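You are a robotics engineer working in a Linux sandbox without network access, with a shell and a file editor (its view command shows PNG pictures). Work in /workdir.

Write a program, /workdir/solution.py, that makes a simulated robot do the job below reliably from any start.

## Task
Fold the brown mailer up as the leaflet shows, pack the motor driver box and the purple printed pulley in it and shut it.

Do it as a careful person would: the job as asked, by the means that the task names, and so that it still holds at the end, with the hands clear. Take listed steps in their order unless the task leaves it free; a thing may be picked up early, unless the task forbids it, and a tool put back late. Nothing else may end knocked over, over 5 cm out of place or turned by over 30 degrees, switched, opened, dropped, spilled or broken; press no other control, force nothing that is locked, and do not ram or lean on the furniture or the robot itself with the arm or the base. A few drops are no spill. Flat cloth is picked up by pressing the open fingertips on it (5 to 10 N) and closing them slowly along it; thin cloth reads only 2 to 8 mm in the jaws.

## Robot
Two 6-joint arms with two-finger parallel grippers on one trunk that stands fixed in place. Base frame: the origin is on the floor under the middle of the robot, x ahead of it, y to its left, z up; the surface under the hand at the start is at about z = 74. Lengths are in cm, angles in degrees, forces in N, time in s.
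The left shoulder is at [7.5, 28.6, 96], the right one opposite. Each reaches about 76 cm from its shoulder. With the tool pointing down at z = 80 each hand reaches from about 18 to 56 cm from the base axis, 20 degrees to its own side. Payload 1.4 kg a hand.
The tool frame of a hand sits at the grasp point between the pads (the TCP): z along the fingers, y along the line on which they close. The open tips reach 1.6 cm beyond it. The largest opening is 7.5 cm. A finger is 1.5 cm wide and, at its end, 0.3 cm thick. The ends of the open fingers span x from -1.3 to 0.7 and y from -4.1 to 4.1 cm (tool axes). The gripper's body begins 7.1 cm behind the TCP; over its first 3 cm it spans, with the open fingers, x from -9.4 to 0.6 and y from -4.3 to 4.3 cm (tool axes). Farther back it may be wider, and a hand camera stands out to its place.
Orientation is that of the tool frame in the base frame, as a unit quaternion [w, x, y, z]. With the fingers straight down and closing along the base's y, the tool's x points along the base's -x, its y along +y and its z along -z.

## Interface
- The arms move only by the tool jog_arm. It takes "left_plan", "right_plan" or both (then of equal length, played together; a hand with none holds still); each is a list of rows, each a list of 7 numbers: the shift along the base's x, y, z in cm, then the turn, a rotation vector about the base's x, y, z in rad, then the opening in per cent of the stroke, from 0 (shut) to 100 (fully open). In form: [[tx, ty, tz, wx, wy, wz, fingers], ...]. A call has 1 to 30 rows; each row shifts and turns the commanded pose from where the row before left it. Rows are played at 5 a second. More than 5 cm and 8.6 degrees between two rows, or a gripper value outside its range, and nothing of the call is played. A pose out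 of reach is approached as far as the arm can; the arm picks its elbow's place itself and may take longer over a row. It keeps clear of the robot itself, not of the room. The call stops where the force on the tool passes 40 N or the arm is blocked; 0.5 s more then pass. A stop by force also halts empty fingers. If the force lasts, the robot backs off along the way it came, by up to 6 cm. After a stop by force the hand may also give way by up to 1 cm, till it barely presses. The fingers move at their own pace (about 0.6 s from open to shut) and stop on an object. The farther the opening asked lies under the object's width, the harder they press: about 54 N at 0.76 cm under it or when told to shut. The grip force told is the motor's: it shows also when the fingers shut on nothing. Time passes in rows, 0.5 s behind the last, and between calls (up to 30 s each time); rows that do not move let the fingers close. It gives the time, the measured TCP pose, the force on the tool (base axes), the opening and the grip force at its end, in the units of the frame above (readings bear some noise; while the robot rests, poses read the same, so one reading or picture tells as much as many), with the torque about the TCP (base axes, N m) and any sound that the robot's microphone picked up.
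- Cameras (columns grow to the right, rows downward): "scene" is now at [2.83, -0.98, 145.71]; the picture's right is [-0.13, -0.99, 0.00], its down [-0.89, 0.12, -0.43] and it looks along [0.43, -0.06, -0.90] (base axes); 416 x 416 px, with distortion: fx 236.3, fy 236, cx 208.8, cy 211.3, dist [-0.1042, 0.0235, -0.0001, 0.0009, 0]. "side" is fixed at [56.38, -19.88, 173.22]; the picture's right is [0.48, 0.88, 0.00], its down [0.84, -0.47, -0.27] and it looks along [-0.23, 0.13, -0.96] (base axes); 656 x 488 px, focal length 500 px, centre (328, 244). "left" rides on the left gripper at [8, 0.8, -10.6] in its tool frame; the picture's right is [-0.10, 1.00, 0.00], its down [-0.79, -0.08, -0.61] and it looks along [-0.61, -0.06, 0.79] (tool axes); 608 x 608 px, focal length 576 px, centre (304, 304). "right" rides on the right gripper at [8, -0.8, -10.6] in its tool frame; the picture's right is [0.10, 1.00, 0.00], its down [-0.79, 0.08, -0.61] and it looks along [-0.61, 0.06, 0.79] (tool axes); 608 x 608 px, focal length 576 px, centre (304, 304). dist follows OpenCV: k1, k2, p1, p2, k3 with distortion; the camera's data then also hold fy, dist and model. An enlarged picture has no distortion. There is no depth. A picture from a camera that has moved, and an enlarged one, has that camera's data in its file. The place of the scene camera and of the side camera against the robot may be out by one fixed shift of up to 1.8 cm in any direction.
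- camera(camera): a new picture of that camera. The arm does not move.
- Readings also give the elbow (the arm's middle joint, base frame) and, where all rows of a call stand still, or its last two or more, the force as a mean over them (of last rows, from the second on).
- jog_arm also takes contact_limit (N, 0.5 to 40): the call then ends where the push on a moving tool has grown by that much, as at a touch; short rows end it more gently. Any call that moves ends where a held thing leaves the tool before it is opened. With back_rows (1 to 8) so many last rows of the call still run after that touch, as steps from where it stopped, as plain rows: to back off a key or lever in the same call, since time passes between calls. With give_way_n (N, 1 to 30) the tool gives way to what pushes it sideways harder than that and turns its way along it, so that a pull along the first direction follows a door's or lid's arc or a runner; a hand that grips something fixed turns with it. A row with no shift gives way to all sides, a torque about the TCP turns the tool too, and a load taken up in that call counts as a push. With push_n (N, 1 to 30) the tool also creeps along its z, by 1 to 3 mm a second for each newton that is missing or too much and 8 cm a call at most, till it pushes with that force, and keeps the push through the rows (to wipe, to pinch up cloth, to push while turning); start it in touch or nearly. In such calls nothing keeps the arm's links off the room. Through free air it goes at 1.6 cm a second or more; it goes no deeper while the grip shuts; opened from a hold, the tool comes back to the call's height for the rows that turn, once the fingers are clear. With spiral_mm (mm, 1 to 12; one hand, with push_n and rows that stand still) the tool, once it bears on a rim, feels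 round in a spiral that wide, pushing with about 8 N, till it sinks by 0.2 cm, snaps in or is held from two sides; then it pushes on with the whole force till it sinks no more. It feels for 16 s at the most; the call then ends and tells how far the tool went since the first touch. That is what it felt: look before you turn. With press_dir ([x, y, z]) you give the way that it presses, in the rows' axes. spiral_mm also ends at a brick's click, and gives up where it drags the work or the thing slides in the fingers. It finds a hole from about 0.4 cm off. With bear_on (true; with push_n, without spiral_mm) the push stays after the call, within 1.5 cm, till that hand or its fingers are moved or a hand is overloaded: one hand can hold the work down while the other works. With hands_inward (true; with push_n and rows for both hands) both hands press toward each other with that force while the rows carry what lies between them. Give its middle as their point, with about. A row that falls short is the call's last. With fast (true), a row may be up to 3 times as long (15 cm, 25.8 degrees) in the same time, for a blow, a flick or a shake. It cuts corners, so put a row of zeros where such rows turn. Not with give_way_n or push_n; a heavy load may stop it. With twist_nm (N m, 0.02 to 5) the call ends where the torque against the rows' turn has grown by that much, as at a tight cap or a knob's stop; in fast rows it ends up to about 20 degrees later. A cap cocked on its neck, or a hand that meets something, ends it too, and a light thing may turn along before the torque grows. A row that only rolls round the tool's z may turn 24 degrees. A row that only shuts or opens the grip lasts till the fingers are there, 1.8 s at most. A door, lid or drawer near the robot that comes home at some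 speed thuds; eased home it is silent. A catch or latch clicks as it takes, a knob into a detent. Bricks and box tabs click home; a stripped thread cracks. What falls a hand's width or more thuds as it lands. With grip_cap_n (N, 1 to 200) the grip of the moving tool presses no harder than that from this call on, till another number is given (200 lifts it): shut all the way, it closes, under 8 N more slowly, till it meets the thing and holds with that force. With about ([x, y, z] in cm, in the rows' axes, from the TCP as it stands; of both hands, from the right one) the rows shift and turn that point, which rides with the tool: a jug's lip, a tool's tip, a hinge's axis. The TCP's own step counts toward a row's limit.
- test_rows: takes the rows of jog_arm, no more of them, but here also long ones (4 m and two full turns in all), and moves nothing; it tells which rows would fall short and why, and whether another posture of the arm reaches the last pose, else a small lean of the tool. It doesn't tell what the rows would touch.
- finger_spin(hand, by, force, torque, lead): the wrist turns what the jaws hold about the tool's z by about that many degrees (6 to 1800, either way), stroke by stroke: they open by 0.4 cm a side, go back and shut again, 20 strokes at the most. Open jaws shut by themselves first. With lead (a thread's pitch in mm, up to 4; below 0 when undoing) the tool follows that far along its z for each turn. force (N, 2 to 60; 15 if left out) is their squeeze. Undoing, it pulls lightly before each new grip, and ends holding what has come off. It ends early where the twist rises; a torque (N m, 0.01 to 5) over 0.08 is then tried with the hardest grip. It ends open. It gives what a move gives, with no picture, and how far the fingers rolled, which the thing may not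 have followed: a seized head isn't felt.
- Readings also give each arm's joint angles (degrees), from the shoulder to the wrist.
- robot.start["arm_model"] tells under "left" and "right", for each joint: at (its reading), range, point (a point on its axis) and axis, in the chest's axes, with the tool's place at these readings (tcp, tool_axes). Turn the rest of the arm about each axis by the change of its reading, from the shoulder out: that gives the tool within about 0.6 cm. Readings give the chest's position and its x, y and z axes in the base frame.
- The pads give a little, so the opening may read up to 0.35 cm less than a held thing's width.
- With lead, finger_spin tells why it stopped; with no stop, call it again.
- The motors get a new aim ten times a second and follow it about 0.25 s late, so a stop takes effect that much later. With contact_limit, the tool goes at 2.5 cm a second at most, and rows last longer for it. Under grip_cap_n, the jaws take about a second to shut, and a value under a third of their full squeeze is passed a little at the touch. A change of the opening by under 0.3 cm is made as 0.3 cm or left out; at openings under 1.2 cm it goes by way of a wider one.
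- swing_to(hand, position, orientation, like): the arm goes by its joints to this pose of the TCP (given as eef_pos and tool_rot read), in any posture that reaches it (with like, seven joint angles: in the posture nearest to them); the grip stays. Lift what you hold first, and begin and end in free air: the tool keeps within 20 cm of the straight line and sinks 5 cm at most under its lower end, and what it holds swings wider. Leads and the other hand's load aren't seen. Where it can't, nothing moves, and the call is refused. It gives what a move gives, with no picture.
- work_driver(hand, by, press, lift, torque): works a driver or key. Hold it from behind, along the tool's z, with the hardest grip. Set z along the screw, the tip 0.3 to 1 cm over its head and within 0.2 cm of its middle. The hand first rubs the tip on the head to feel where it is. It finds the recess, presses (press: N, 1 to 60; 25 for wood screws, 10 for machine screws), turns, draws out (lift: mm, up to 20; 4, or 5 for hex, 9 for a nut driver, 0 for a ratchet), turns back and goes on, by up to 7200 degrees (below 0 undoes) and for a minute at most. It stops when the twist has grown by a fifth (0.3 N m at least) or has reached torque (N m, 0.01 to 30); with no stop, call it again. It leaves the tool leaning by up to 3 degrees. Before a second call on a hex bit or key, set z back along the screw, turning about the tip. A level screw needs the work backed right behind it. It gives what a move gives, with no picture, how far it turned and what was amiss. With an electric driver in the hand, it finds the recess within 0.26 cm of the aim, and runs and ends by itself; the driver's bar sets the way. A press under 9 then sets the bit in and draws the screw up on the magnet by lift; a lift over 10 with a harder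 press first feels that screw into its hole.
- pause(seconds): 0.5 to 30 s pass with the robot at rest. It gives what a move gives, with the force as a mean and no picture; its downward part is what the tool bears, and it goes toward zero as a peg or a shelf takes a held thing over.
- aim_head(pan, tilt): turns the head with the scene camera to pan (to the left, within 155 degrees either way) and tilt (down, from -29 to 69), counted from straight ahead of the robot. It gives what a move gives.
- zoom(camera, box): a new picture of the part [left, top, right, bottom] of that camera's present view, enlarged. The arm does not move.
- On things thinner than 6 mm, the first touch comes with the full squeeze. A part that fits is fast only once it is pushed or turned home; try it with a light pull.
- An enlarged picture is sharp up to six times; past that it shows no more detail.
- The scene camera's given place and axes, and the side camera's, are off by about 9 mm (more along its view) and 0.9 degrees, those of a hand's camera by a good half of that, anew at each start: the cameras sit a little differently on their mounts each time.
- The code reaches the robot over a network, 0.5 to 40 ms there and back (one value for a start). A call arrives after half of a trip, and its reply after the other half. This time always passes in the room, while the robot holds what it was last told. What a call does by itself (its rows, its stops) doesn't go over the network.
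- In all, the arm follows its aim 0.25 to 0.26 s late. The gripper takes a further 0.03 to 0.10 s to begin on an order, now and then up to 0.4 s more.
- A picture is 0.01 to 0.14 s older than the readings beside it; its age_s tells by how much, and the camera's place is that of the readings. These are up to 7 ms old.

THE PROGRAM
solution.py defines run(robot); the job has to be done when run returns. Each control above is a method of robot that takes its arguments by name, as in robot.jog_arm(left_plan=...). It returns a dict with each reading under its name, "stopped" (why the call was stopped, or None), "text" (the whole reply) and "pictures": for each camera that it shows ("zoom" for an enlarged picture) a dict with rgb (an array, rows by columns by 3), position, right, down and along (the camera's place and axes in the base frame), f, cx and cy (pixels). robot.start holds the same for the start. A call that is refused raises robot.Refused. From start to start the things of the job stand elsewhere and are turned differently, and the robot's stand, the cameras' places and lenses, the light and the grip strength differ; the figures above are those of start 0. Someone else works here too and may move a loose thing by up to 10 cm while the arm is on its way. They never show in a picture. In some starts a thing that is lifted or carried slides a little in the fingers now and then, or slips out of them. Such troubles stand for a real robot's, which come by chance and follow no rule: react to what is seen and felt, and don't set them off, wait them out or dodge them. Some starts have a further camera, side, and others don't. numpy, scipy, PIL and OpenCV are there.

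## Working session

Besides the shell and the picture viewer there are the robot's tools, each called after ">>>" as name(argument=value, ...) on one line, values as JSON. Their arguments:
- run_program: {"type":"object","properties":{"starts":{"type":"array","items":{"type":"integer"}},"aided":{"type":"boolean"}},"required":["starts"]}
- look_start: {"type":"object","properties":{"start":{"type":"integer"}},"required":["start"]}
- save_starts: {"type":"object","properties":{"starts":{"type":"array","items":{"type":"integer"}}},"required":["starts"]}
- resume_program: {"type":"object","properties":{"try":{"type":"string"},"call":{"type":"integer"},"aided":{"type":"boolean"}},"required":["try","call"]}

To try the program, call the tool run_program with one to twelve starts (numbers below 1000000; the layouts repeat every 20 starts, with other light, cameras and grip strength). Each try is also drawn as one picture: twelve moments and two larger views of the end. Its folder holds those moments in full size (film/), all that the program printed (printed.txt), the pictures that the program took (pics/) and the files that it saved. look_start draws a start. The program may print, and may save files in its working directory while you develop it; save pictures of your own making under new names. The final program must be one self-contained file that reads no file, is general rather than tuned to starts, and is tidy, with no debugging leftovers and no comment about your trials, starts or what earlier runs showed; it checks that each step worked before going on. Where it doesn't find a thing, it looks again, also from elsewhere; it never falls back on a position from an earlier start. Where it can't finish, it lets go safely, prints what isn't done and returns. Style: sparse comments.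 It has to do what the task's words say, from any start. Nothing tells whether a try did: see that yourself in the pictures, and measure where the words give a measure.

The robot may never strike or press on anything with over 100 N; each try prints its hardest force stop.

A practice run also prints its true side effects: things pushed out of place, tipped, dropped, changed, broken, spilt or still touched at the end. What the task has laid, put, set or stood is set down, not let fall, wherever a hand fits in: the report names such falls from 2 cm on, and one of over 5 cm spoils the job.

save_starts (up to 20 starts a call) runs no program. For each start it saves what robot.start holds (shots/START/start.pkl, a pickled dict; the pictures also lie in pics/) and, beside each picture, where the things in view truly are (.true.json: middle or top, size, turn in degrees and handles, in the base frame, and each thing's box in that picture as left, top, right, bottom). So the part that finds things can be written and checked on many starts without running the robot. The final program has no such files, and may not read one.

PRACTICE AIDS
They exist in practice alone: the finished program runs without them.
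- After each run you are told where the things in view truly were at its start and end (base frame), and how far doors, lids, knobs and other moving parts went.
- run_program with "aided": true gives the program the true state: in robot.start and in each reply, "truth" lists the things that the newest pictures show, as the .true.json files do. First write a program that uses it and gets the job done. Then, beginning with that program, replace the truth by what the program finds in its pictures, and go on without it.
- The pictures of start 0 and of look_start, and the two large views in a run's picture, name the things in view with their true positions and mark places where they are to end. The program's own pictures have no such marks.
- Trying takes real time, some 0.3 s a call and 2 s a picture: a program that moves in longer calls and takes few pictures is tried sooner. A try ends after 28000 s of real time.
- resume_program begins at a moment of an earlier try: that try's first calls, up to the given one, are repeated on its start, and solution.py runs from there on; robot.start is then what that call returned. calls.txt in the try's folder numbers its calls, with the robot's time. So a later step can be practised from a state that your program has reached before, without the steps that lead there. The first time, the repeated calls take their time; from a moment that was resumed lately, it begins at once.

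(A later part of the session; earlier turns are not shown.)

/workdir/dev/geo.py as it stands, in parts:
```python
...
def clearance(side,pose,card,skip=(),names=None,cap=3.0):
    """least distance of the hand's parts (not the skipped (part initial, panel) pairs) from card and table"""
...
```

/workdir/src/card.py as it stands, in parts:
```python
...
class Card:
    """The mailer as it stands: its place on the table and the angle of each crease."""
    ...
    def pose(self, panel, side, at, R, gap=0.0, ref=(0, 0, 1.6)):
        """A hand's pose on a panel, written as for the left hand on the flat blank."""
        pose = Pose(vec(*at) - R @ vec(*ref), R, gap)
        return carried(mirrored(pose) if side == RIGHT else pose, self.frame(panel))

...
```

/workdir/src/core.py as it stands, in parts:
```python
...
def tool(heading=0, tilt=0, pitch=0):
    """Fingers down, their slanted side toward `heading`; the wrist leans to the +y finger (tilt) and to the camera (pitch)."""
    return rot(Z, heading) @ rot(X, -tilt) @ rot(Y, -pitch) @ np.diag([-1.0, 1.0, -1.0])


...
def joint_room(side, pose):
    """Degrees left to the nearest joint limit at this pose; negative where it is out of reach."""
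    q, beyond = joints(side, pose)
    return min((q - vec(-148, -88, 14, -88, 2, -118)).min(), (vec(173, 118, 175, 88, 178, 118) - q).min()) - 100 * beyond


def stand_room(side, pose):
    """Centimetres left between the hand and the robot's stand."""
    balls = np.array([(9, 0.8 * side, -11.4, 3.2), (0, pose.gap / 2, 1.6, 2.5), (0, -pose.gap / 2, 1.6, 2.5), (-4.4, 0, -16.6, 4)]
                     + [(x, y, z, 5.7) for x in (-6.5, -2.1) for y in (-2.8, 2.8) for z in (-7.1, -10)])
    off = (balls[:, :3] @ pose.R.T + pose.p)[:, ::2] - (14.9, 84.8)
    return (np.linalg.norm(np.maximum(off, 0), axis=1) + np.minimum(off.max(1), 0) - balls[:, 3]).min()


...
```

View /workdir/start0/pics/000_side.png

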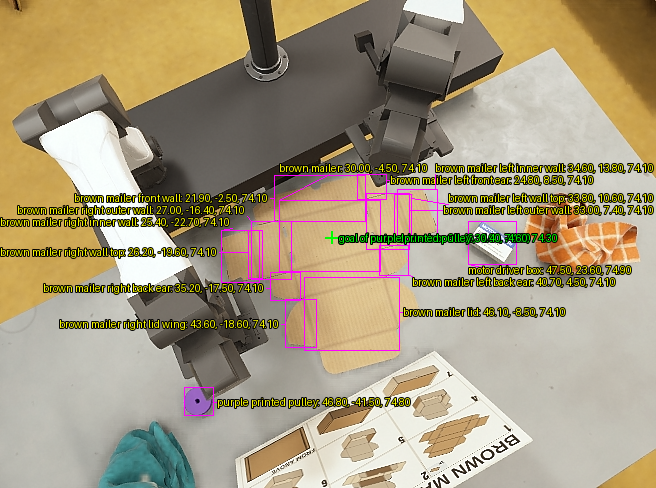

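```bash
cd /workdir; cat src/job.py src/view.py src/eyes.py
```

```text
from eyes import *

FLOOR = Place(0, 0, 0)
SURVEY = [((-2, 14, 16), (0, 0, -15)), ((-2, 14, 8), (0, 15, -10)), ((-2, 16, 5), (0, 45, 0)), ((0, 12, 12), (-45, 0, 0)),
          ((0, 8, 10), (-90, 0, 10)), ((0, 8, 6), (-90, 0, 30)), ((-5, 4, 8), (-90, -20, 0)), ((0, 0, 14), (-120, 0, -10)),
          ((0, -4, 12), (-90, 0, 10)), ((6, 10, 12), (-30, 20, 10)), ((10, 10, 6), (0, 20, 20)), ((3, 16, 11), (-50, 30, -5))]


class Job:
    def __init__(self, robot):
        self.robot = robot
        self.arms = Arms(robot)
        self.eyes = Eyes(robot, self.arms)
        self.card = None

    def park(self, *sides):
        self.arms.travel({side: FLOOR.pose(side, (27, 40, 18), tool(), OPEN) for side in sides or NAME}, 18)

    def find_blank(self):
        for pan, tilt in ((0, 62), (20, 55), (-20, 55)):
            self.eyes.turn_head(pan, tilt)
            card, match = locate(self.eyes.scene(vec(42, pan / 2, TABLE), 48), Card(38, 0, 0), 35, range(-180, 180, 3))
            view = self.eyes.scene(card.place.point(7, 0), 27)
            x, _ = fit(lambda x: [(view, card.changed(x))], np.zeros(3), (1, 1, 3), (2.0, 1.2, 0.8))
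            card = card.changed(x)
            views = [self.eyes.scene(card.place.point(*uv), 15) for uv in ((0, 11), (0, -11), (16, 0))]
            error, quality = fit(lambda x: [(v.moved(x[:3], x[3:]), card) for v in views], np.zeros(6),
                                 [1.5] * 3 + [0.02] * 3, (1.0, 0.6, 0.4, 0.25, 0.2))
            note("blank", card.place.origin, card.place.yaw, match, quality, error[:3], np.degrees(error[3:]))
            if match > 0.5 and quality > 0.6:
                self.eyes.head_error, self.card = error, card
                return
        raise Failed("the flat mailer was not found")

    def sight_hand(self, side):
        """Looks at the blank with one hand's camera from many postures."""
        shots = []
        self.eyes.mounts.pop(side, None)
        for at, angles in SURVEY:
            pose = self.card.place.pose(side, at, tool(*angles), OPEN)
            if joint_room(side, pose) > 3:
                (self.arms.move if shots else self.arms.travel)({side: pose})
                shots.append((self.arms.reading(side), self.eyes.hand(side)))
        self.park(side)
        reading, view = shots[0]
        mount = self.eyes.mounts[side] = camera_mount(side, view, reading, np.max([v.light for _, v in shots], 0))
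        fitted = [(reading, *aligned(view, self.card)) for reading, view in shots]
        note("mount", mount[0], vec(*[q for *_, q in fitted]))
        return [Sighting(side, reading, view, self.card, mount) for reading, view, quality in fitted if quality > 0.5]

    def calibrate(self):
        self.park()
        for _ in range(3):
            self.find_blank()
            sightings = self.sight_hand(LEFT) + self.sight_hand(RIGHT)
            arms, misses = fit_arms(sightings)
            note("misses", misses, arms[LEFT][0].frame, "sag", arms[LEFT][0].sag, arms[RIGHT][0].sag)
            if all(sum(s.side == side and miss < 0.5 for s, miss in zip(sightings, misses)) >= 5 for side in NAME):
                self.arms.set_errors({side: error for side, (error, _) in arms.items()})
                for side, (_, turn) in arms.items():
                    self.eyes.mounts[side] = (self.eyes.mounts[side][0], self.eyes.mounts[side][1] @ cv2.Rodrigues(turn)[0].T)
                return
        raise Failed("the hands' cameras don't agree with the arms")
from card import *


class View:
    """A picture without distortion, with the place of its camera."""

    def __init__(self, picture):
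        self.f, self.centre = picture["f"], vec(picture["cx"], picture["cy"]) - 0.5
        self.eye = vec(*picture["position"])
        u, _, vt = np.linalg.svd(np.array([picture["right"], picture["down"], picture["along"]], float))
        self.axes = u @ vt
        self.rgb = cv2.GaussianBlur(np.asarray(picture["rgb"], np.float32), (0, 0), 0.9)
        r, g, b = np.moveaxis(self.rgb, -1, 0)
        brown = np.clip(((r - b) / (r + 20) - 0.1) / 0.18, 0, 1)
        self.brown = brown * np.clip((0.1 - np.abs((g - b) / (r + 20) - 0.6 * (r - b) / (r + 20))) / 0.04, 0, 1)
        self.light = np.log(r + g + 30)

    def moved(self, shift, turn):
        other = copy.copy(self)
        other.eye, other.axes = self.eye + shift, self.axes @ Rotation.from_rotvec(turn).as_matrix().T
        return other

    def project(self, points):
        d = (np.atleast_2d(points) - self.eye) @ self.axes.T
        return self.centre + self.f * d[:, :2] / np.maximum(d[:, 2:], 0.1)

    def on_plane(self, pixels, z):
        pixels = np.atleast_2d(pixels)
        d = np.c_[(pixels - self.centre) / self.f, np.ones(len(pixels))] @ self.axes
        return self.eye + d * ((z - self.eye[2]) / d[:, 2:])

    def scale(self, points):
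        """Pixels to the centimetre at these points."""
        return self.f / np.maximum((np.atleast_2d(points) - self.eye) @ self.axes[2], 1.0)

    def holds(self, pixels, margin=2):
        return ((pixels > margin) & (pixels < vec(*self.rgb.shape[1::-1]) - 1 - margin)).all(-1)


def sample(image, pixels):
    pixels = pixels.astype(np.float32)
    return cv2.remap(image, pixels[..., 0], pixels[..., 1], cv2.INTER_LINEAR, borderMode=cv2.BORDER_REPLICATE)


class Edges:
    """The edges of the card that a view should show."""

    def __init__(self, view, card):
        normals = card.R[:, :, 2]
        face = np.sign(np.einsum("ij,ij->i", normals, view.eye - card.t))
        local = np.c_[RIM_AT, face[RIM_PANEL] * THICK / 2]
        P = card.points(RIM_PANEL, local)
        out = np.einsum("nij,nj->ni", card.R[RIM_PANEL][:, :, :2], RIM_OUT)
        along = np.cross(normals[RIM_PANEL], out)
        pixel = view.project(P)
        way = (view.project(P + 0.1 * along) - pixel)[:, ::-1] * (1, -1)
        way /= np.linalg.norm(way, axis=1, keepdims=True) + 1e-9
        spread = np.einsum("ni,ni->n", view.project(P + 0.1 * out) - pixel, way) / (0.1 * view.scale(P))
        way *= np.sign(spread)[:, None]
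        bent = np.einsum("ni,ni->n", normals[RIM_PANEL], normals[RIM_BEYOND]) < cos(35)
        keep = np.flatnonzero(view.holds(pixel) & ((RIM_BEYOND < 0) | bent) & (np.abs(spread) > 0.08))
        gap = 0.4 / np.linalg.norm(P[keep] - view.eye, axis=1)
        front = card.hits(view.eye, P[keep] - 0.15 * out[keep])
        front[np.arange(len(keep)), RIM_PANEL[keep]] = np.inf
        keep = keep[front.min(1) > 1 - gap]
        beside = P[keep] + 0.1 * (way[keep] @ view.axes[:2])
        behind = card.hits(view.eye, beside)
        behind[np.arange(len(keep)), RIM_PANEL[keep]] = np.inf
        self.free = np.isinf(behind.min(1))
        self.panel, self.local, self.pixel, self.way = RIM_PANEL[keep], local[keep], pixel[keep], way[keep]
        self.scale, self.view = view.scale(P[keep]), view

    def strengths(self, offsets):
        """How much the picture looks like each edge at these offsets (cm) across it."""
        at = self.pixel[:, None] + self.way[:, None] * (self.scale[:, None] * offsets)[..., None]
        step = 1.6 * self.way[:, None]
        inner, outer = sample(self.view.brown, at - step), sample(self.view.brown, at + step)
        shade = sample(self.view.light, at - step) - sample(self.view.light, at + step)
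        outline = np.maximum(inner - outer, inner * np.clip(shade, 0, 0.6) / 0.6)
        overlap = inner * np.clip(np.abs(shade), 0, 0.25) / 0.25
        return np.where(self.free[:, None], outline, 0.7 * overlap) * self.view.holds(at)

    def find(self, reach):
        """Moves each edge to where the picture shows it, within reach (cm); gives how clearly it shows."""
        offsets = np.linspace(-reach, reach, 2 * int(min(reach * self.scale.max(), 40)) + 3)
        strength = self.strengths(offsets)
        rating = cv2.GaussianBlur((strength * np.exp(-0.5 * (offsets / reach) ** 2)).astype(np.float32), (5, 1), 1.0)
        best = rating.argmax(1)
        self.found = self.pixel + self.way * (self.scale * offsets[best])[:, None]
        self.weight = np.clip((strength[np.arange(len(best)), best] - 0.15) / 0.35, 0, 1)
        return self.weight

    def misfit(self, view, card):
        d = view.project(card.points(self.panel, self.local)) - self.found
        return self.weight * np.einsum("ni,ni->n", d, self.way) / self.scale


def fit(model, start, spread, reaches):
    """Fits the numbers that `model` turns into (view, card) pairs; `spread` tells how far each may be off."""
    x, spread = np.zeros(len(start)), vec(*spread)
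    for reach in reaches:
        edges = [Edges(view, card) for view, card in model(start + x * spread)]
        for e in edges:
            e.find(reach)

        def residuals(x):
            pairs = model(start + x * spread)
            return np.concatenate([e.misfit(*pair) for e, pair in zip(edges, pairs)] + [0.12 * reach * x])

        x = least_squares(residuals, x, loss="cauchy", f_scale=0.25 * reach, max_nfev=6).x
    shown = np.concatenate([Edges(view, card).find(0.15) for view, card in model(start + x * spread)])
    return start + x * spread, shown.mean()
from view import *


def fingertips(light):
    """Where the two open fingertips lie in a hand camera's picture."""
    window = cv2.normalize(light[150:450], None, 0, 255, cv2.NORM_MINMAX).astype(np.uint8)
    dark = cv2.threshold(window, 0, 1, cv2.THRESH_BINARY_INV + cv2.THRESH_OTSU)[1]
    parts = cv2.connectedComponents(cv2.morphologyEx(dark, cv2.MORPH_OPEN, np.ones((3, 3), np.uint8)))[1]
    tips = []
    for column in (90, 517):
        rows, columns = np.nonzero(parts == parts[-1, column])
        top = rows < rows.min() + 10
        tips.append((columns[top].mean(), rows[top].mean() + 150))
    return np.array(tips)


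def camera_mount(side, view, reading, light):
    """The hand camera's place and axes in the tool frame, the place corrected by where it sees the fingertips."""
    eye, axes = reading.R.T @ (view.eye - reading.p), view.axes @ reading.R
    rays = np.c_[(fingertips(light) - view.centre) / view.f, [1, 1]] @ axes
    apart = vec(0, OPEN + 0.38, 0)
    depths = np.linalg.lstsq(np.c_[-rays[0], rays[1]], apart, rcond=None)[0]
    seen = vec(0.53, 0, 1.5) - depths @ rays / 2
    sound = np.linalg.norm(seen - eye) < 2.0 and np.linalg.norm(np.c_[-rays[0], rays[1]] @ depths - apart) < 0.4
    return (seen if sound else eye), axes


def aligned(view, card):
    """A hand camera's view, moved so that it agrees with the flat blank; and how well it does."""
    cell = 8
    n, margin = view.rgb.shape[0] // cell, int(view.f * np.radians(9) / cell)
    grid = (np.mgrid[-margin:n + margin, -margin:n + margin][::-1].reshape(2, -1).T + 0.5) * cell - 0.5
    shape = np.isfinite(card.hits(view.eye, view.on_plane(grid, TABLE + THICK)).min(1)).reshape(n + 2 * margin, -1)
    brown, light = (cv2.resize(image, (n, n), interpolation=cv2.INTER_AREA) for image in (view.brown, view.light))
    evidence = (brown - 0.5) * (light > np.percentile(light, 80) - 0.6)
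    score = cv2.matchTemplate(shape.astype(np.float32), evidence.astype(np.float32), cv2.TM_CCORR)
    down, right = (np.array(np.unravel_index(score.argmax(), score.shape)) - margin) * cell / view.f
    start = np.r_[0, 0, 0, view.axes[1] * right - view.axes[0] * down]
    x, quality = fit(lambda x: [(view.moved(x[:3], x[3:]), card)], start, [1] * 3 + [0.06] * 3, (1.5, 1.2, 0.8, 0.5, 0.3, 0.2))
    return view.moved(x[:3], x[3:]), quality


class Sighting:
    """A hand's true pose as its camera tells it, with a weight for each direction."""

    def __init__(self, side, reading, view, card, mount):
        self.side, self.reading = side, reading
        self.q = joints(side, reading)[0]
        self.torques = weight_torques(self.q)
        self.R = view.axes.T @ mount[1]
        self.p = view.eye - self.R @ mount[0]
        edges = Edges(view, card)
        edges.find(0.2)

        def misfit(x):
            return edges.misfit(view.moved(x[:3] + np.cross(x[3:], view.eye - self.p), x[3:]), card)

        J = np.array([(misfit(1e-3 * d) - misfit(np.zeros(6))) / 1e-3 for d in np.eye(6)]).T / 0.25
        spread = np.linalg.inv(J.T @ J + 1e-3 * np.eye(6)) + np.diag([0.1] * 3 + [0.004] * 3) ** 2
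        self.weight = np.linalg.cholesky(np.linalg.inv(spread)).T

    def misfit(self, error, mount_turn):
        pose = error.true(self.reading, self.q, self.torques)
        return np.r_[self.p - pose.p, turn_between(pose.R @ cv2.Rodrigues(mount_turn)[0], self.R)]


def fit_arms(sightings):
    """Each arm's error and its camera's turn on the mount, and how far each sighting stays off them."""
    sag = vec(0.1, 0.1, 0.1, 0.65, 0.65, 0.65)
    spread = np.r_[[3] * 6, 0.5 * sag, [0.01] * 3]

    def model(x):
        parts = dict(zip(NAME, x[4:].reshape(2, -1) * spread))
        return {side: (ArmError(side, c[:6], sag + c[6:12], x[:4] * vec(2, 2, 0.5, 1.5)), c[12:]) for side, c in parts.items()}

    def residuals(x):
        arms = model(x)
        return np.concatenate([s.weight @ s.misfit(*arms[s.side]) for s in sightings] + [x])

    arms = model(least_squares(residuals, np.zeros(4 + 2 * len(spread)), loss="soft_l1", f_scale=2.0, max_nfev=12).x)
    return arms, vec(*(np.linalg.norm(s.misfit(*arms[s.side])[:3]) for s in sightings))


class Eyes:
    def __init__(self, robot, arms):
        self.robot, self.arms = robot, arms
        self.head, self.head_error, self.mounts = None, np.zeros(6), {}

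    def turn_head(self, pan, tilt):
        self.arms.now = self.robot.aim_head(pan=pan, tilt=tilt)
        self.head, self.head_error = self.robot.camera(camera="scene")["pictures"]["scene"], np.zeros(6)

    def scene(self, point, half):
        """An enlarged picture from the head that reaches `half` centimetres round the point."""
        head = self.head
        shift, turn = self.head_error[:3], cv2.Rodrigues(self.head_error[3:])[0]
        d = np.array([head["right"], head["down"], head["along"]]) @ turn.T @ (point - head["position"] - shift)
        lens = np.array([[head["f"], 0, head["cx"]], [0, head.get("fy", head["f"]), head["cy"]], [0, 0, 1]], float)
        pixel = cv2.projectPoints(d[None], np.zeros(3), np.zeros(3), lens, vec(*head.get("dist", [0] * 5)))[0].ravel()
        size = min(head["rgb"].shape[:2])
        radius = min(half * head["f"] / d[2], size / 2 - 1)
        x, y = np.clip(pixel, radius, size - radius)
        box = [int(round(b)) for b in (x - radius, y - radius, x + radius, y + radius)]
        return View(self.robot.zoom(camera="scene", box=box)["pictures"]["zoom"]).moved(shift, self.head_error[3:])

    def hand(self, side):
        view = View(self.robot.camera(camera=NAME[side])["pictures"][NAME[side]])
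        if side in self.mounts:
            pose, (eye, axes) = self.arms.read(side), self.mounts[side]
            view.eye, view.axes = pose.p + pose.R @ eye, axes @ pose.R.T
        return view


def locate(view, card, reach, yaws):
    """Shifts and turns the card to where its outline holds the brown best; also gives how well (up to 1)."""
    cell, half = 0.6, 62
    n = half + int(reach / cell)
    grid = np.mgrid[-n:n + 1, -n:n + 1].reshape(2, -1).T * cell + card.place.origin[:2]
    pixels = view.project(np.c_[grid, np.full(len(grid), TABLE)]).reshape(2 * n + 1, -1, 2)
    brown = (sample(view.brown, pixels) * view.holds(pixels)).astype(np.float32)
    best = (-np.inf,)
    for yaw in yaws:
        shape = np.zeros((2 * half + 1,) * 2, np.uint8)
        for outline in card.changed((0, 0, yaw)).outlines():
            cells = (view.on_plane(view.project(outline), TABLE) - card.place.origin)[:, 1::-1] / cell + half
            cv2.fillPoly(shape, [np.round(cells * 16).astype(np.int32)], 1, shift=4)
        border = cv2.dilate(shape, np.ones((7, 7))) - shape
        score = cv2.matchTemplate(brown, (shape / shape.sum() - 0.5 * border / border.sum()).astype(np.float32), cv2.TM_CCORR)
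        i, j = np.unravel_index(score.argmax(), score.shape)
        best = max(best, (score[i, j], (i + half - n) * cell, (j + half - n) * cell, yaw))
    return card.changed(best[1:]), best[0]
```

```bash
cd /workdir; cat dev/harness.py dev/geo.py dev/show.py dev/p.sh dev/l.sh; sed -n 1,56p dev/exp_a.py | head -60
```

```text
import os, sys, glob, pickle, time, traceback
sys.path[:0]=['/workdir/src']
from core import *
np.set_printoptions(precision=2, suppress=True, linewidth=220)
LOG=[None]
def log(*a):
    if LOG[0] is None: LOG[0]=open('log.txt','a')
    print(*a,file=LOG[0],flush=True)
import builtins; builtins.note=log
class Spy:
    """wraps the robot: counts calls, keeps truth, logs odd replies"""
    def __init__(s,robot): s.robot=robot; s.start=robot.start; s.Refused=robot.Refused; s.n=0; s.T={}; s.last=robot.start; s.pic0=robot.start.get('pictures'); s.note(robot.start)
    def note(s,r):
        for t in r.get('truth') or []: s.T[t['name'].replace('brown mailer ','')]=dict(t,t=s.n)
    def __getattr__(s,name):
        f=getattr(s.robot,name)
        def call(**kw):
            r=f(**kw); s.n+=1; s.note(r)
            if name=='camera' and kw['camera']=='scene': s.pic0={**s.pic0,'scene':r['pictures']['scene']}
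            if name not in('zoom','camera','test_rows'):
                s.last=r
                extra=[l for l in r['text'].split('\n') if l and not l.startswith(('clock','left_','right_','chest','head','left joints','right joints')) and 'stops so far' not in l]
                if extra or r['stopped']: log('   !!',s.n,r['clock'],r['stopped'],str(extra)[:230].replace('hand out of reach, approached as far as the arm can','OOR'))
            return r
        return call
SPY=[None]
def short(n): return n.replace('left ','L').replace('right ','R').replace('wall','').replace('front ear','fe').replace('back ear','be').replace('lid wing','wing').replace('flap','').replace(' ','')
SEEN={}
def truth(tag='',more='',full=False):
    s=SPY[0]; t=s.T.get('brown mailer')
    if not t: log(s.n,tag,more); return
    c=t['centre']; m=f"M{c[0]},{c[1]},{t['yaw']+90:.0f}"+(f" z{c[2]-74.15:.1f} t{t['tilt']}" if t['tilt']>1 or c[2]>74.35 else '')
    now={short(n):(t['now'],'' if t['t']==s.n else '?') for n,t in sorted(s.T.items()) if 'now' in t}
    out=[f'{k}={a:.0f}{q}' for k,(a,q) in now.items() if (abs(a)>=1.5 if full else abs(a-SEEN.get(k,0))>=2)]
    SEEN.update({k:a for k,(a,q) in now.items() if full or abs(a-SEEN.get(k,0))>=2})
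    log(f"{s.n} {tag}:",*([m] if full or m!=SEEN.get('M') else []),*out,more); SEEN['M']=m
def true_place():
    t=SPY[0].T['brown mailer']; return Place(t['centre'][0],t['centre'][1],t['yaw']+90)
def state(arms,side,box=None,ref=(0,0,1.6)):
    r=arms.read(side); p=r.p+r.R@vec(ref[0],ref[1]*side,ref[2]); R=box.R.T if box else np.eye(3)
    log(f"      {NAME[side][0]} tip{box.local(p) if box else p} e{R@arms.lag(side)} r{np.degrees(turn_between(arms.aim[side].R,r.R)).round(0)} F{(R@vec(*arms.now[NAME[side]+'_force'])).round(0)} w{r.gap} room{joint_room(side,r):.0f}")
def project(pic,P):
    d=np.atleast_2d(P)-pic['position']
    z=d@pic['along']; x=d@pic['right']/z; y=d@pic['down']/z
    if pic.get('dist') is not None:
        k1,k2,p1,p2,k3=pic['dist']; r2=x*x+y*y; g=1+k1*r2+k2*r2**2+k3*r2**3
        x,y=x*g+2*p1*x*y+p2*(r2+2*x*x),y*g+p1*(r2+2*y*y)+2*p2*x*y
    return np.c_[pic['cx']+pic['f']*x,pic['cy']+pic.get('fy',pic['f'])*y]
def save(name,pic):
    os.makedirs('s',exist_ok=True); cv2.imwrite(f's/{SPY[0].n:03d}_{name}.png',np.ascontiguousarray(pic['rgb'][:,:,::-1]))
def snap(name,P,half=18,cams=('scene',)):
    s=SPY[0]
    for cam in cams:
        if cam not in('left','right') and cam not in s.pic0: continue
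        if cam in('left','right'): save(name+cam[0],s.camera(camera=cam)['pictures'][cam]); continue
        pic=s.pic0[cam]; c=project(pic,P)[0]; r=half*pic['f']/((P-pic['position'])@pic['along'])
        H,W=pic['rgb'].shape[:2]
        save(name+cam[1],s.zoom(camera=cam,box=[int(b) for b in(max(0,c[0]-r),max(0,c[1]-r),min(W,c[0]+r),min(H,c[1]+r))])['pictures']['zoom'])
def key(r): return '_'.join(f'{x:.1f}' for x in [r['clock'],*r['left_eef_pos'],*r['right_eef_pos']])
def drive(robot,Job,stages,until=None):
    spy=SPY[0]=Spy(robot); done=[]
    job=Job(spy)
    if robot.start['clock']>1:
        f='/workdir/dev/ck/'+key(robot.start)+'.pkl'
        if not os.path.exists(f):
            r=robot.start; d=lambda g:np.abs(np.array(list(map(float,os.path.basename(g)[:-4].split('_'))))-np.array(list(map(float,key(r).split('_'))))).max()
            f=min(glob.glob('/workdir/dev/ck/*.pkl'),key=d); log('nearest checkpoint',d(f))
        D=pickle.load(open(f,'rb')); done=D['done']; spy.n=D['n']; spy.pic0=D['pic0']; spy.T={**D['T'],**spy.T}
        for t in spy.T.values():
            if t['t']==0: t['t']=spy.n
        vars(job.arms).update(D['aim'])
        for k,v in D['job'].items():
            if k=='eyes': vars(job.eyes).update(v)
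            else: setattr(job,k,v)
        if not hasattr(job,'link'): job.link=(true_place(),job.card.place)
        log('resumed after',done[-1],spy.n)
    for st in stages:
        name=st if isinstance(st,str) else st[0]+str(st[1])
        if name in done: continue
        t0=time.time()
        try:
            getattr(job,st)() if isinstance(st,str) else getattr(job,st[0])(*st[1:])
        except Exception:
            log(traceback.format_exc()[-900:]); truth('error'); return
        done=done+[name]
        if name=='calibrate': job.link=(true_place(),job.card.place)
        job.arms.now=spy.pause(seconds=0.5)
        truth('='+name,full=True)
        J={k:v for k,v in vars(job).items() if k not in('robot','arms','eyes')}
        if hasattr(job,'eyes'): J['eyes']={k:v for k,v in vars(job.eyes).items() if k not in('robot','arms')}
        pickle.dump(dict(done=done,n=spy.n,aim={k:v for k,v in vars(job.arms).items() if k not in('robot','now')},job=J,pic0=spy.pic0,T=spy.T),open('/workdir/dev/ck/'+key(spy.last)+'.pkl','wb'))
        log(f'CK {name} call {spy.n} clock {spy.last["clock"]:.0f} real {time.time()-t0:.0f}')
        if name==until: break
from card import *
from scipy.spatial import ConvexHull
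def box(x0,x1,y0,y1,z0,z1): return np.array([(x,y,z) for x in(x0,x1) for y in(y0,y1) for z in(z0,z1)],float)
def cyl(c,r,z0,z1): return np.array([(c[0]+r*cos(a),c[1]+r*sin(a),z) for a in range(0,360,30) for z in(z0,z1)],float)
def parts(side,gap):
    P={}
    for n,s in(('f+',side),('f-',-side)):
        P[n]=np.array([(x,s*(gap/2+y),z) for z,xs,t in((1.6,(-.6,.65),.3),(-5.0,(-6.5,.65),2.1),(-7.1,(-8.4,.65),2.1)) for x in xs for y in(0,t)])
    P['body']=box(-9.4,.6,-4.5,4.5,-10.1,-7.1); P['motor']=cyl((-4.42,0),3.2,-20,-10.1)
    P['cam']=box(7,11.2,.8*side-2.1,.8*side+2.1,-13.6,-9.4); P['rod']=box(-1,8,-.8,.8,-14,-12.5)
    return P
def faces(V):
    h=ConvexHull(V,qhull_options='QJ'); return V[h.simplices]
def cloud(V,d):
    out=[]
    for a,b,c in faces(V):
        n=int(max(np.linalg.norm(b-a),np.linalg.norm(c-a),np.linalg.norm(c-b))/d)+1
        i,j=np.mgrid[0:n+1,0:n+1].reshape(2,-1); k=i+j<=n
        out.append(a+np.outer(i[k]/n,b-a)+np.outer(j[k]/n,c-a))
    P=np.vstack(out); return P[np.unique((P/d*1.5).round(),axis=0,return_index=True)[1]]
_C={}
def clouds(side,gap):
    k=side,round(gap,1)
    if k not in _C: _C[k]={n:cloud(V,.3 if n[0]=='f' else .7) for n,V in parts(*k).items()}
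    return _C[k]
def pname(k): return k if isinstance(k,str) else 'RxL'[k[1]+1]+''.join(w[0] for w in k[0].split()[:-1])+k[0].split()[-1]
def pdist(outline,L):
    a=np.array(outline); b=np.roll(a,-1,0); uv=L[:,None,:2]
    t=np.clip(((uv-a)*(b-a)).sum(2)/(((b-a)**2).sum(1)+1e-9),0,1)
    e=np.linalg.norm(uv-a-t[...,None]*(b-a),axis=2).min(1)*~inside(outline,L)
    return np.hypot(e,np.maximum(np.abs(L[:,2])-THICK/2,0))
def contacts(side,pose,card,near=.35):
    out=[]
    for n,C in clouds(side,pose.gap).items():
        W=C@pose.R.T+pose.p
        if W[:,2].min()<TABLE+near: out.append(f'{n}/T{W[:,2].min()-TABLE:+.1f}')
        for (k,p),R,t in zip(PANELS.items(),card.R,card.t):
            L=(W-t)@R; m=np.abs(L[:,2])<near+.2
            if not m.any(): continue
            d=pdist(p[3],L[m])
            if d.min()<near:
                hit=d<=d.min()+.03; c=C[m][hit]
                out.append(f"{n}/{pname(k)}"+(f"{d.min():.1f}" if d.min()>.04 else '*')+f"@{1.6-c[:,2].mean():.0f}")
    return ' '.join(out)
def clearance(side,pose,card,skip=(),names=None,cap=3.0):
    """least distance of the hand's parts (not the skipped (part initial, panel) pairs) from card and table"""
    best=(cap,'')
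    for n,C in clouds(side,pose.gap).items():
        if names and n[0] not in names: continue
        W=C@pose.R.T+pose.p
        if (n[0],'T') not in skip: best=min(best,(W[:,2].min()-TABLE,n+'/T'))
        for (k,p),R,t in zip(PANELS.items(),card.R,card.t):
            if (n[0],k) in skip: continue
            L=(W-t)@R; o=np.array(p[3]); m=(np.abs(L[:,2])<best[0]+.15)&(L[:,:2]>o.min(0)-best[0]).all(1)&(L[:,:2]<o.max(0)+best[0]).all(1)
            if m.any(): best=min(best,(pdist(p[3],L[m]).min(),n+'/'+pname(k)))
    return best
def render(card,hands,az,el,size=330,half=17,centre=(2,0,6),txt='',extra=()):
    pl=card.place; R=pl.R@rot(Z,az)@rot(Y,el); look,left,up=R.T; c=pl.point(*centre); k=size/2/half
    im=np.full((size,size,3),235,np.uint8); zb=np.full((size,size),1e9,np.float32)
    def pr(P): d=P-c; return np.c_[size/2-k*d@left,size/2-k*d@up,d@look]
    yy,xx=np.mgrid[:size,:size]
    def poly(P,col,edge=True):
        Q=pr(P); n=sum(np.cross(P[i]-P[0],P[i+1]-P[0]) for i in range(1,len(P)-1)); n=n/(np.linalg.norm(n)+1e-9)
        m=np.zeros((size,size),np.uint8); pts=[(Q[:,:2]*8).round().astype(np.int32)]; cv2.fillPoly(m,pts,1,shift=3)
        if edge: cv2.polylines(m,pts,True,2,1,shift=3)
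        co=np.linalg.lstsq(np.c_[Q[:,:2],np.ones(len(Q))],Q[:,2],rcond=None)[0]
        z=np.clip(co[0]*xx+co[1]*yy+co[2],Q[:,2].min(),Q[:,2].max()); w=(m>0)&(z<zb+.02); zb[w]=z[w]
        im[w]=np.array(col)*(.55+.45*abs(n@(look*.6-up*.64+left*.48))); im[w&(m==2)]=(30,40,60)
    poly(np.array([pl.point(u,v,-.05) for u,v in((-17,-35),(32,-35),(32,35),(-17,35))]),(215,215,215),False)
    for o in card.outlines(): poly(o,(110,170,225))
    for side,pose in hands.items():
        for n,V in parts(side,pose.gap).items():
            for f in faces(V): poly(f@pose.R.T+pose.p,{'f+':(80,190,80),'f-':(200,120,60)}.get(n,(140,140,140)),False)
    for V in extra:
        for f in faces(V): poly(f,(200,80,180),False)
    cv2.putText(im,txt,(3,14),0,.45,(0,0,200),1,cv2.LINE_AA); return im
def sheet(ims,cols,path='/workdir/v/a.png'):
    ims=list(ims)+[ims[0]*0]*(-len(ims)%cols)
    cv2.imwrite(path,np.vstack([np.hstack(ims[i:i+cols]) for i in range(0,len(ims),cols)]))
import sys,glob,pickle,os; sys.path[:0]=['/workdir/src','/workdir/dev']
from geo import *
# show.py n1,n2 az:el,az:el [half] [u,v,z]
d=os.environ.get('D') or sorted(glob.glob('/workdir/runs/*'))[-1]; recs=[]
with open(d+'/rec.pkl','rb') as f:
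    try:
        while 1: recs.append(pickle.load(f))
    except EOFError: pass
want=sys.argv[1].split(','); views=[tuple(map(float,v.split(':'))) for v in sys.argv[2].split(',')]
half=float(sys.argv[3]) if len(sys.argv)>3 else 15; c=tuple(map(float,sys.argv[4].split(','))) if len(sys.argv)>4 else (0,0,6)
ims=[render(card,{k:Pose(*p) for k,p in h.items()},az,el,300,half,c,f'{n} {name}') for n,name,card,h in recs if str(n) in want or name in want for az,el in views]
sheet(ims,min(4,len(ims)))
#!/bin/bash
cd /workdir; dev/l.sh "$3"; G=1.3 python3 dev/sheet.py ${1:-4} ${2:-320} "$(ls -d runs/* | tail -1)/s/*"
#!/bin/bash
# l.sh [from-pattern] : log of last run
d=${D:-$(ls -d /workdir/runs/* | tail -1)}; echo $d; sed -n "/${1:-.}/,\$p" $d/log.txt | grep -v ' look ' | cut -c1-${W:-200}; tail -5 $d/printed.txt
from tools import *
class Job(Base):
    def wing(s):
        s.look(); side=LEFT
        s.hold(-side,16.5,5,24); s.look()
        s.pry(side,(17.7,13.1),(0,1),2.5,(0,15,0))
        s.release(-side); s.look()
    def back(s):
        side=LEFT; a=s.arms; s.hold(-side,-1.5,2); s.look(); ref=(0.6,3.75,1.6); W=('wing',side)
        P=lambda v,z,f=None:s.at(side,(16.6,v,z),(0,62,10),OPEN,ref,f)
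        a.travel({side:P(14.7,2)})
        s.step('push',side,[P(14.4,0.1,(0,0,-2)),P(11.5,.1,(0,-1,-1)),P(8.7,.3)],ref=ref,step=.8)
        def F(th,e,phi,gap,v=8.0): return s.card.bent(('back',th),('lid',0),(W,e)).pose(W,side,(17.2,v,-THICK/2),tool(0,90,-phi),gap,(0,gap/2,1.6))
        s.step('t30',side,[F(5,28,-10,OPEN),F(15,28,-5,5),F(30,24,5,3)],step=1.5)
        s.step('t65',side,[F(45,20,18,3),F(65,16,30,2.5,8.3)],step=1.5)
        s.step('pinch',side,[F(65,16,30,0,8.3)],rest=4); s.pic('pinch',8,0,24)
        s.release(-side); s.park(-side); s.report('alone',[side])
    def back2(s):
        side=LEFT; a=s.arms; W=('wing',side); t=s.tip(side); th=np.degrees(np.arctan2(t[2],t[0]-WALL_U)); log('th',th)
        grasp=relative(a.read(side),s.card.bent(('back',th),('lid',0),(W,16)).frame(W))._replace(gap=0)
        G=lambda th,e,dz=0:shifted(carried(grasp,Card(37,-3,0,{'back':th,W:e}).frame(W)),dz*Z)
        s.step('carry',side,[G(th,16)],step=1.5,turn=4); s.look()
        s.step('t95',side,[G(t,e,-.4) for t,e in((75,10),(85,5),(95,0))],step=1.5)
        s.step('t120',side,[G(t,e,-.4) for t,e in((105,-3),(120,-8))],step=1.5)
        s.step('t145',side,[G(t,e,-.4) for t,e in((132,-12),(145,-15))],step=1.5); s.pic('over',0,0,24)
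        s.step('t72',side,[G(t,e) for t,e in((132,-12),(120,-8),(105,-3),(90,3),(72,8))],step=1.5)
        p=a.aim[side]._replace(gap=4); s.step('open',side,[p],rest=3)
        s.step('out',side,[shifted(p,8*Y+2*Z)],step=2)
        s.park(); s.look(); s.pic('end',4,0,24,('scene','side'))
    def ear(s):
        side=LEFT; s.look(); s.hold(-side,0,4,18); s.look()
        s.pry(side,(-7.8,13.82),(0,1),2.8,(0,15,0),push=9)
    def front(s):
        side=LEFT; a=s.arms; s.look(); ref=(0.6,3.75,1.6); E=('front ear',side)
        P=lambda v,z,f=None:s.at(side,(-8.6,v,z),(0,60,12),OPEN,ref,f)
        a.travel({side:P(15.4,2)},6)
        s.step('push',side,[P(15,0.1,(0,0,-2)),P(12,.1,(0,-1,-1)),P(10,.3)],ref=ref,step=.8)
        c0=s.card
        def F(th,e,phi,gap,at=(-8.3,10.2),dz=0): return shifted(c0.bent(('front',th),(E,e)).pose(E,side,(*at,-THICK/2 if gap>5 else 0),tool(0,90,phi),gap,(0,gap/2 if gap>5 else 0,1.6)),dz*Z)
        s.step('pinch',side,[F(0,35,15,OPEN),F(0,45,20,5.1),F(0,50,22,2),F(0,50,22,0)],rest=4)
        s.release(-side); s.park(-side); s.report('alone',[side])
        s.step('t35',side,[F(t,e,22,0,dz=-.3) for t,e in((15,58),(35,60))],step=1.5)
        s.step('t70',side,[F(t,e,22,0,dz=-.3) for t,e in((55,58),(75,50))],step=1.5); s.pic('p1',-4,0,24)
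        s.step('t35',side,[F(t,e,22,0) for t,e in((55,45),(35,38))],step=1.5)
        s.step('open',side,[F(35,38,22,3)],rest=3)
        at=(-8.8,10)
        s.step('turn',side,[F(35,38,55,3,at)])
        s.step('pinch',side,[F(35,38,55,0,at)],rest=4)
        s.step('t90',side,[F(t,e,55,0,at,-.3) for t,e in((50,30),(70,20),(90,5))],step=1.5)
        s.step('t120',side,[F(t,e,55,0,at,-.3) for t,e in((105,0),(120,-3))],step=1.5)
        s.step('t145',side,[F(t,e,55,0,at) for t,e in((132,-5),(145,-6))],step=1.5); s.pic('over',-4,0,24)
        s.step('t74',side,[F(t,e,55,0,at) for t,e in((132,-5),(120,-3),(105,0),(90,3),(74,5))],step=1.5)
        s.step('open',side,[F(74,5,55,3,at)],rest=3)
        s.step('out',side,[shifted(a.aim[side],5*Y+6*Z)],step=2)
        s.park(); s.look(); s.pic('end',0,0,24,('scene','side'))
STAGES=['calibrate','wing','back','back2','ear','front']
```

```bash
cd /workdir
cat > /tmp/a.py <<'E'
import sys; sys.path[:0]=['/workdir/src','/workdir/dev']
from geo import *
side=RIGHT; W=('wing',side)
def G(place,back,e,phi,base=0,at=(17.6,9.2)): 
    c=Card(*place,{'back':back,W:e,'base':base}); return c,c.pose(W,side,(*at,0),tool(0,90,-phi),0)
for phi in (10,15,20,25):
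    for e in (45,50,55,60):
        c,p=G((32,5.8,0),0,e,phi); print('start',phi,e,'%.1f %s'%clearance(side,p,c,skip=[('f','T'),('f',W),('f','lid')],cap=5),'j%.0f'%joint_room(side,p), end=' | ')
    print()
for place in((35,4,10),(35,0,0),(32,0,0),(32,0,20)):
  for phi in (15,20,30):
    print(place,phi,end=': ')
    for e in (-10,-20,-30,-40):
        c,p=G(place,145,e,phi); print(e,'%.1f %s'%clearance(side,p,c,skip=[('f',W),('f','lid')],cap=5),'j%.0f s%.1f'%(joint_room(side,p),stand_room(side,p)), end=' | ')
    print()
E
python3 /tmp/a.py
```

```text
start 10 45 2.6 body/T j18 | start 10 50 3.1 f-/tuck j12 | start 10 55 3.0 f-/tuck j-2 | start 10 60 3.0 f-/tuck j-6 | 
start 15 45 1.9 body/T j-14 | start 15 50 2.6 body/T j-17 | start 15 55 2.8 f-/tuck j-20 | start 15 60 2.8 f-/tuck j-24 | 
start 20 45 1.2 body/T j-35 | start 20 50 1.8 body/T j-36 | start 20 55 2.4 body/T j-39 | start 20 60 2.5 f-/tuck j-42 | 
start 25 45 0.4 body/T j-58 | start 25 50 1.0 body/T j-59 | start 25 55 1.6 body/T j-62 | start 25 60 2.1 body/T j-65 | 
(35, 4, 10) 15: -10 3.0 f+/tuck j12 s5.0 | -20 3.0 f+/tuck j-7 s5.9 | -30 3.0 f+/tuck j-19 s6.8 | -40 2.9 f+/tuck j-25 s7.8 | 
(35, 4, 10) 20: -10 2.8 f+/tuck j17 s4.4 | -20 2.8 f+/tuck j1 s5.2 | -30 2.7 f+/tuck j-10 s6.1 | -40 2.6 f+/tuck j-18 s7.0 | 
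(35, 4, 10) 30: -10 2.2 f+/tuck j12 s2.9 | -20 2.2 f+/tuck j14 s3.9 | -30 2.1 f+/tuck j3 s4.6 | -40 2.1 f+/tuck j-6 s5.4 | 
(35, 0, 0) 15: -10 3.0 f+/tuck j8 s1.7 | -20 3.0 f+/tuck j5 s2.9 | -30 3.0 f+/tuck j-8 s3.9 | -40 2.9 f+/tuck j-15 s5.0 | 
(35, 0, 0) 20: -10 2.8 f+/tuck j5 s1.0 | -20 2.8 f+/tuck j12 s2.3 | -30 2.7 f+/tuck j0 s3.3 | -40 2.6 f+/tuck j-8 s4.3 | 
(35, 0, 0) 30: -10 2.2 f+/tuck j1 s-0.1 | -20 2.2 f+/tuck j6 s1.1 | -30 2.1 f+/tuck j12 s2.1 | -40 2.1 f+/tuck j4 s2.9 | 
(32, 0, 0) 15: -10 3.0 f+/tuck j1 s-1.3 | -20 3.0 f+/tuck j8 s-0.1 | -30 3.0 f+/tuck j-4 s1.1 | -40 2.9 f+/tuck j-11 s2.3 | 
(32, 0, 0) 20: -10 2.8 f+/tuck j-2 s-1.9 | -20 2.8 f+/tuck j4 s-0.6 | -30 2.7 f+/tuck j4 s0.4 | -40 2.6 f+/tuck j-4 s1.6 | 
(32, 0, 0) 30: -10 2.2 f+/tuck j-6 s-2.8 | -20 2.2 f+/tuck j-0 s-1.6 | -30 2.1 f+/tuck j7 s-0.7 | -40 2.1 f+/tuck j8 s0.2 | 
(32, 0, 20) 15: -10 3.0 f+/tuck j-53 s5.3 | -20 3.0 f+/tuck j-53 s6.2 | -30 3.0 f+/tuck j-52 s7.1 | -40 2.9 f+/tuck j-51 s7.9 | 
(32, 0, 20) 20: -10 2.8 f+/tuck j-35 s4.6 | -20 2.8 f+/tuck j-41 s5.4 | -30 2.7 f+/tuck j-44 s6.2 | -40 2.6 f+/tuck j-45 s7.0 | 
(32, 0, 20) 30: -10 2.2 f+/tuck j-7 s3.2 | -20 2.2 f+/tuck j-19 s3.9 | -30 2.1 f+/tuck j-27 s4.6 | -40 2.1 f+/tuck j-31 s5.3 | 
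```

```bash
cd /workdir; cat > /tmp/a.py <<'E'
import sys; sys.path[:0]=['/workdir/src','/workdir/dev']
from geo import *
side=RIGHT; W=('wing',side)
def G(place,back,e,phi,base=0,at=(17.6,9.2)): 
    c=Card(*place,{'back':back,W:e,'base':base}); return c,c.pose(W,side,(*at,0),tool(0,90,-phi),0)
for place in((35,4,0),(35,0,0),(35,0,-10),(35,-4,0),(33,0,0),(35,4,10),(35,8,0)):
  for phi in (-10,0,10):
    print(place,phi,end=': ')
    for b,e in ((65,15),(100,0),(125,-5),(145,-5),(145,-15),(145,-25)):
        c,p=G(place,b,e,phi); print('c%.1f'%clearance(side,p,c,skip=[('f',W),('f','lid'),('f','tuck')],cap=5)[0],'j%.0f s%.1f'%(joint_room(side,p),stand_room(side,p)), end=' | ')
    print()
print('start poses')
for place in((32,5.8,0),(36.4,7.1,0),(35.9,-9.9,0),(40.8,0,0),(30,-4.5,-14),(23.6,-8.5,0),(24.8,11.4,0)):
  for side in (LEFT,RIGHT):
    W=('wing',side); print(place,side,end=': ')
    for phi in(-30,-20,-10,0,10):
        c,p=G(place,0,48,phi); print(phi,'j%.0f'%joint_room(side,p),end=' | ')
    print()
E
python3 /tmp/a.py
```

```text
(35, 4, 0) -10: c-0.8 j-8 s19.7 | c-1.5 j-60 s14.8 | c-1.1 j-84 s8.6 | c-0.8 j-64 s4.7 | c0.8 j-46 s5.8 | c2.2 j-50 s6.9 | 
(35, 4, 0) 0: c1.1 j23 s20.9 | c0.6 j-5 s14.8 | c0.5 j2 s7.9 | c0.2 j-18 s3.3 | c2.1 j8 s4.4 | c3.9 j-15 s5.4 | 
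(35, 4, 0) 10: c3.3 j24 s21.8 | c2.7 j16 s14.8 | c2.4 j20 s7.4 | c1.6 j-15 s1.9 | c3.6 j15 s3.0 | c4.6 j6 s4.1 | 
(35, 0, 0) -10: c-0.8 j-11 s19.7 | c-1.5 j-86 s14.8 | c-1.1 j-48 s8.6 | c-0.8 j-16 s4.7 | c0.8 j-39 s5.8 | c2.2 j-54 s6.9 | 
(35, 0, 0) 0: c1.1 j18 s20.9 | c0.6 j-6 s14.8 | c0.5 j1 s7.9 | c0.2 j4 s3.3 | c2.1 j-31 s4.4 | c3.9 j-39 s5.4 | 
(35, 0, 0) 10: c3.3 j20 s21.8 | c2.7 j11 s14.8 | c2.4 j13 s7.4 | c1.6 j-1 s1.9 | c3.6 j4 s3.0 | c4.6 j-12 s4.1 | 
(35, 0, -10) -10: c-0.8 j-19 s16.2 | c-1.5 j-64 s11.2 | c-1.1 j-75 s5.4 | c-0.8 j-63 s1.5 | c0.8 j-2 s2.6 | c2.2 j-32 s3.8 | 
(35, 0, -10) 0: c1.1 j14 s17.2 | c0.6 j-16 s11.2 | c0.5 j-19 s4.8 | c0.2 j-44 s0.0 | c2.1 j9 s1.3 | c3.9 j1 s2.5 | 
(35, 0, -10) 10: c3.3 j27 s17.6 | c2.7 j20 s11.4 | c2.4 j8 s4.6 | c1.6 j-43 s-1.4 | c3.6 j3 s-0.1 | c4.6 j10 s1.3 | 
(35, -4, 0) -10: c-0.8 j-15 s19.7 | c-1.5 j-71 s14.8 | c-1.1 j-31 s8.6 | c-0.8 j-8 s4.7 | c0.8 j-26 s5.8 | c2.2 j-41 s6.9 | 
(35, -4, 0) 0: c1.1 j12 s20.9 | c0.6 j-52 s14.8 | c0.5 j-49 s7.9 | c0.2 j-39 s3.3 | c2.1 j-56 s4.4 | c3.9 j-60 s5.4 | 
(35, -4, 0) 10: c3.3 j16 s21.8 | c2.7 j8 s14.8 | c2.4 j-3 s7.4 | c1.6 j-3 s1.9 | c3.6 j-27 s3.0 | c4.6 j-34 s4.1 | 
(33, 0, 0) -10: c-0.8 j-15 s17.7 | c-1.5 j-89 s12.9 | c-1.1 j-45 s6.7 | c-0.8 j-12 s2.7 | c0.8 j-40 s3.8 | c2.2 j-55 s4.9 | 
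(33, 0, 0) 0: c1.1 j18 s18.9 | c0.6 j-10 s12.8 | c0.5 j2 s6.0 | c0.2 j4 s1.3 | c2.1 j-27 s2.4 | c3.9 j-37 s3.5 | 
(33, 0, 0) 10: c3.3 j20 s19.8 | c2.7 j11 s12.8 | c2.4 j14 s5.6 | c1.6 j-12 s-0.1 | c3.6 j7 s1.0 | c4.6 j-10 s2.1 | 
(35, 4, 10) -10: c-0.8 j-2 s23.0 | c-1.5 j-98 s18.0 | c-1.1 j-50 s12.0 | c-0.8 j-22 s8.2 | c0.8 j-32 s9.3 | c2.2 j-47 s10.4 | 
(35, 4, 10) 0: c1.1 j15 s24.1 | c0.6 j-0 s17.8 | c0.5 j-44 s11.1 | c0.2 j-35 s6.7 | c2.1 j-50 s7.7 | c3.9 j-51 s8.7 | 
(35, 4, 10) 10: c3.3 j18 s25.1 | c2.7 j9 s17.7 | c2.4 j10 s10.3 | c1.6 j12 s5.2 | c3.6 j-11 s6.2 | c4.6 j-24 s7.1 | 
(35, 8, 0) -10: c-0.8 j-5 s19.7 | c-1.5 j-44 s14.8 | c-1.1 j-49 s8.6 | c-0.8 j-41 s4.7 | c0.8 j6 s5.8 | c2.2 j-23 s6.9 | 
(35, 8, 0) 0: c1.1 j23 s20.9 | c0.6 j-3 s14.8 | c0.5 j-5 s7.9 | c0.2 j-22 s3.3 | c2.1 j19 s4.4 | c3.9 j5 s5.4 | 
(35, 8, 0) 10: c3.3 j29 s21.8 | c2.7 j22 s14.8 | c2.4 j19 s7.4 | c1.6 j-15 s1.9 | c3.6 j18 s3.0 | c4.6 j18 s4.1 | 
start poses
(32, 5.8, 0) 1: -30 j56 | -20 j51 | -10 j48 | 0 j44 | 10 j16 | 
(32, 5.8, 0) -1: -30 j63 | -20 j59 | -10 j53 | 0 j48 | 10 j15 | 
(36.4, 7.1, 0) 1: -30 j54 | -20 j50 | -10 j47 | 0 j27 | 10 j-27 | 
(36.4, 7.1, 0) -1: -30 j65 | -20 j59 | -10 j52 | 0 j19 | 10 j-34 | 
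(35.9, -9.9, 0) 1: -30 j64 | -20 j60 | -10 j51 | 0 j17 | 10 j-34 | 
(35.9, -9.9, 0) -1: -30 j52 | -20 j48 | -10 j46 | 0 j25 | 10 j-26 | 
(40.8, 0, 0) 1: -30 j60 | -20 j54 | -10 j31 | 0 j-23 | 10 j-65 | 
(40.8, 0, 0) -1: -30 j60 | -20 j54 | -10 j31 | 0 j-23 | 10 j-65 | 
(30, -4.5, -14) 1: -30 j58 | -20 j53 | -10 j49 | 0 j14 | 10 j-37 | 
(30, -4.5, -14) -1: -30 j36 | -20 j46 | -10 j51 | 0 j47 | 10 j45 | 
(23.6, -8.5, 0) 1: -30 j45 | -20 j54 | -10 j57 | 0 j50 | 10 j46 | 
(23.6, -8.5, 0) -1: -30 j35 | -20 j46 | -10 j47 | 0 j46 | 10 j37 | 
(24.8, 11.4, 0) 1: -30 j39 | -20 j47 | -10 j46 | 0 j46 | 10 j31 | 
(24.8, 11.4, 0) -1: -30 j52 | -20 j60 | -10 j58 | 0 j51 | 10 j46 | 
```

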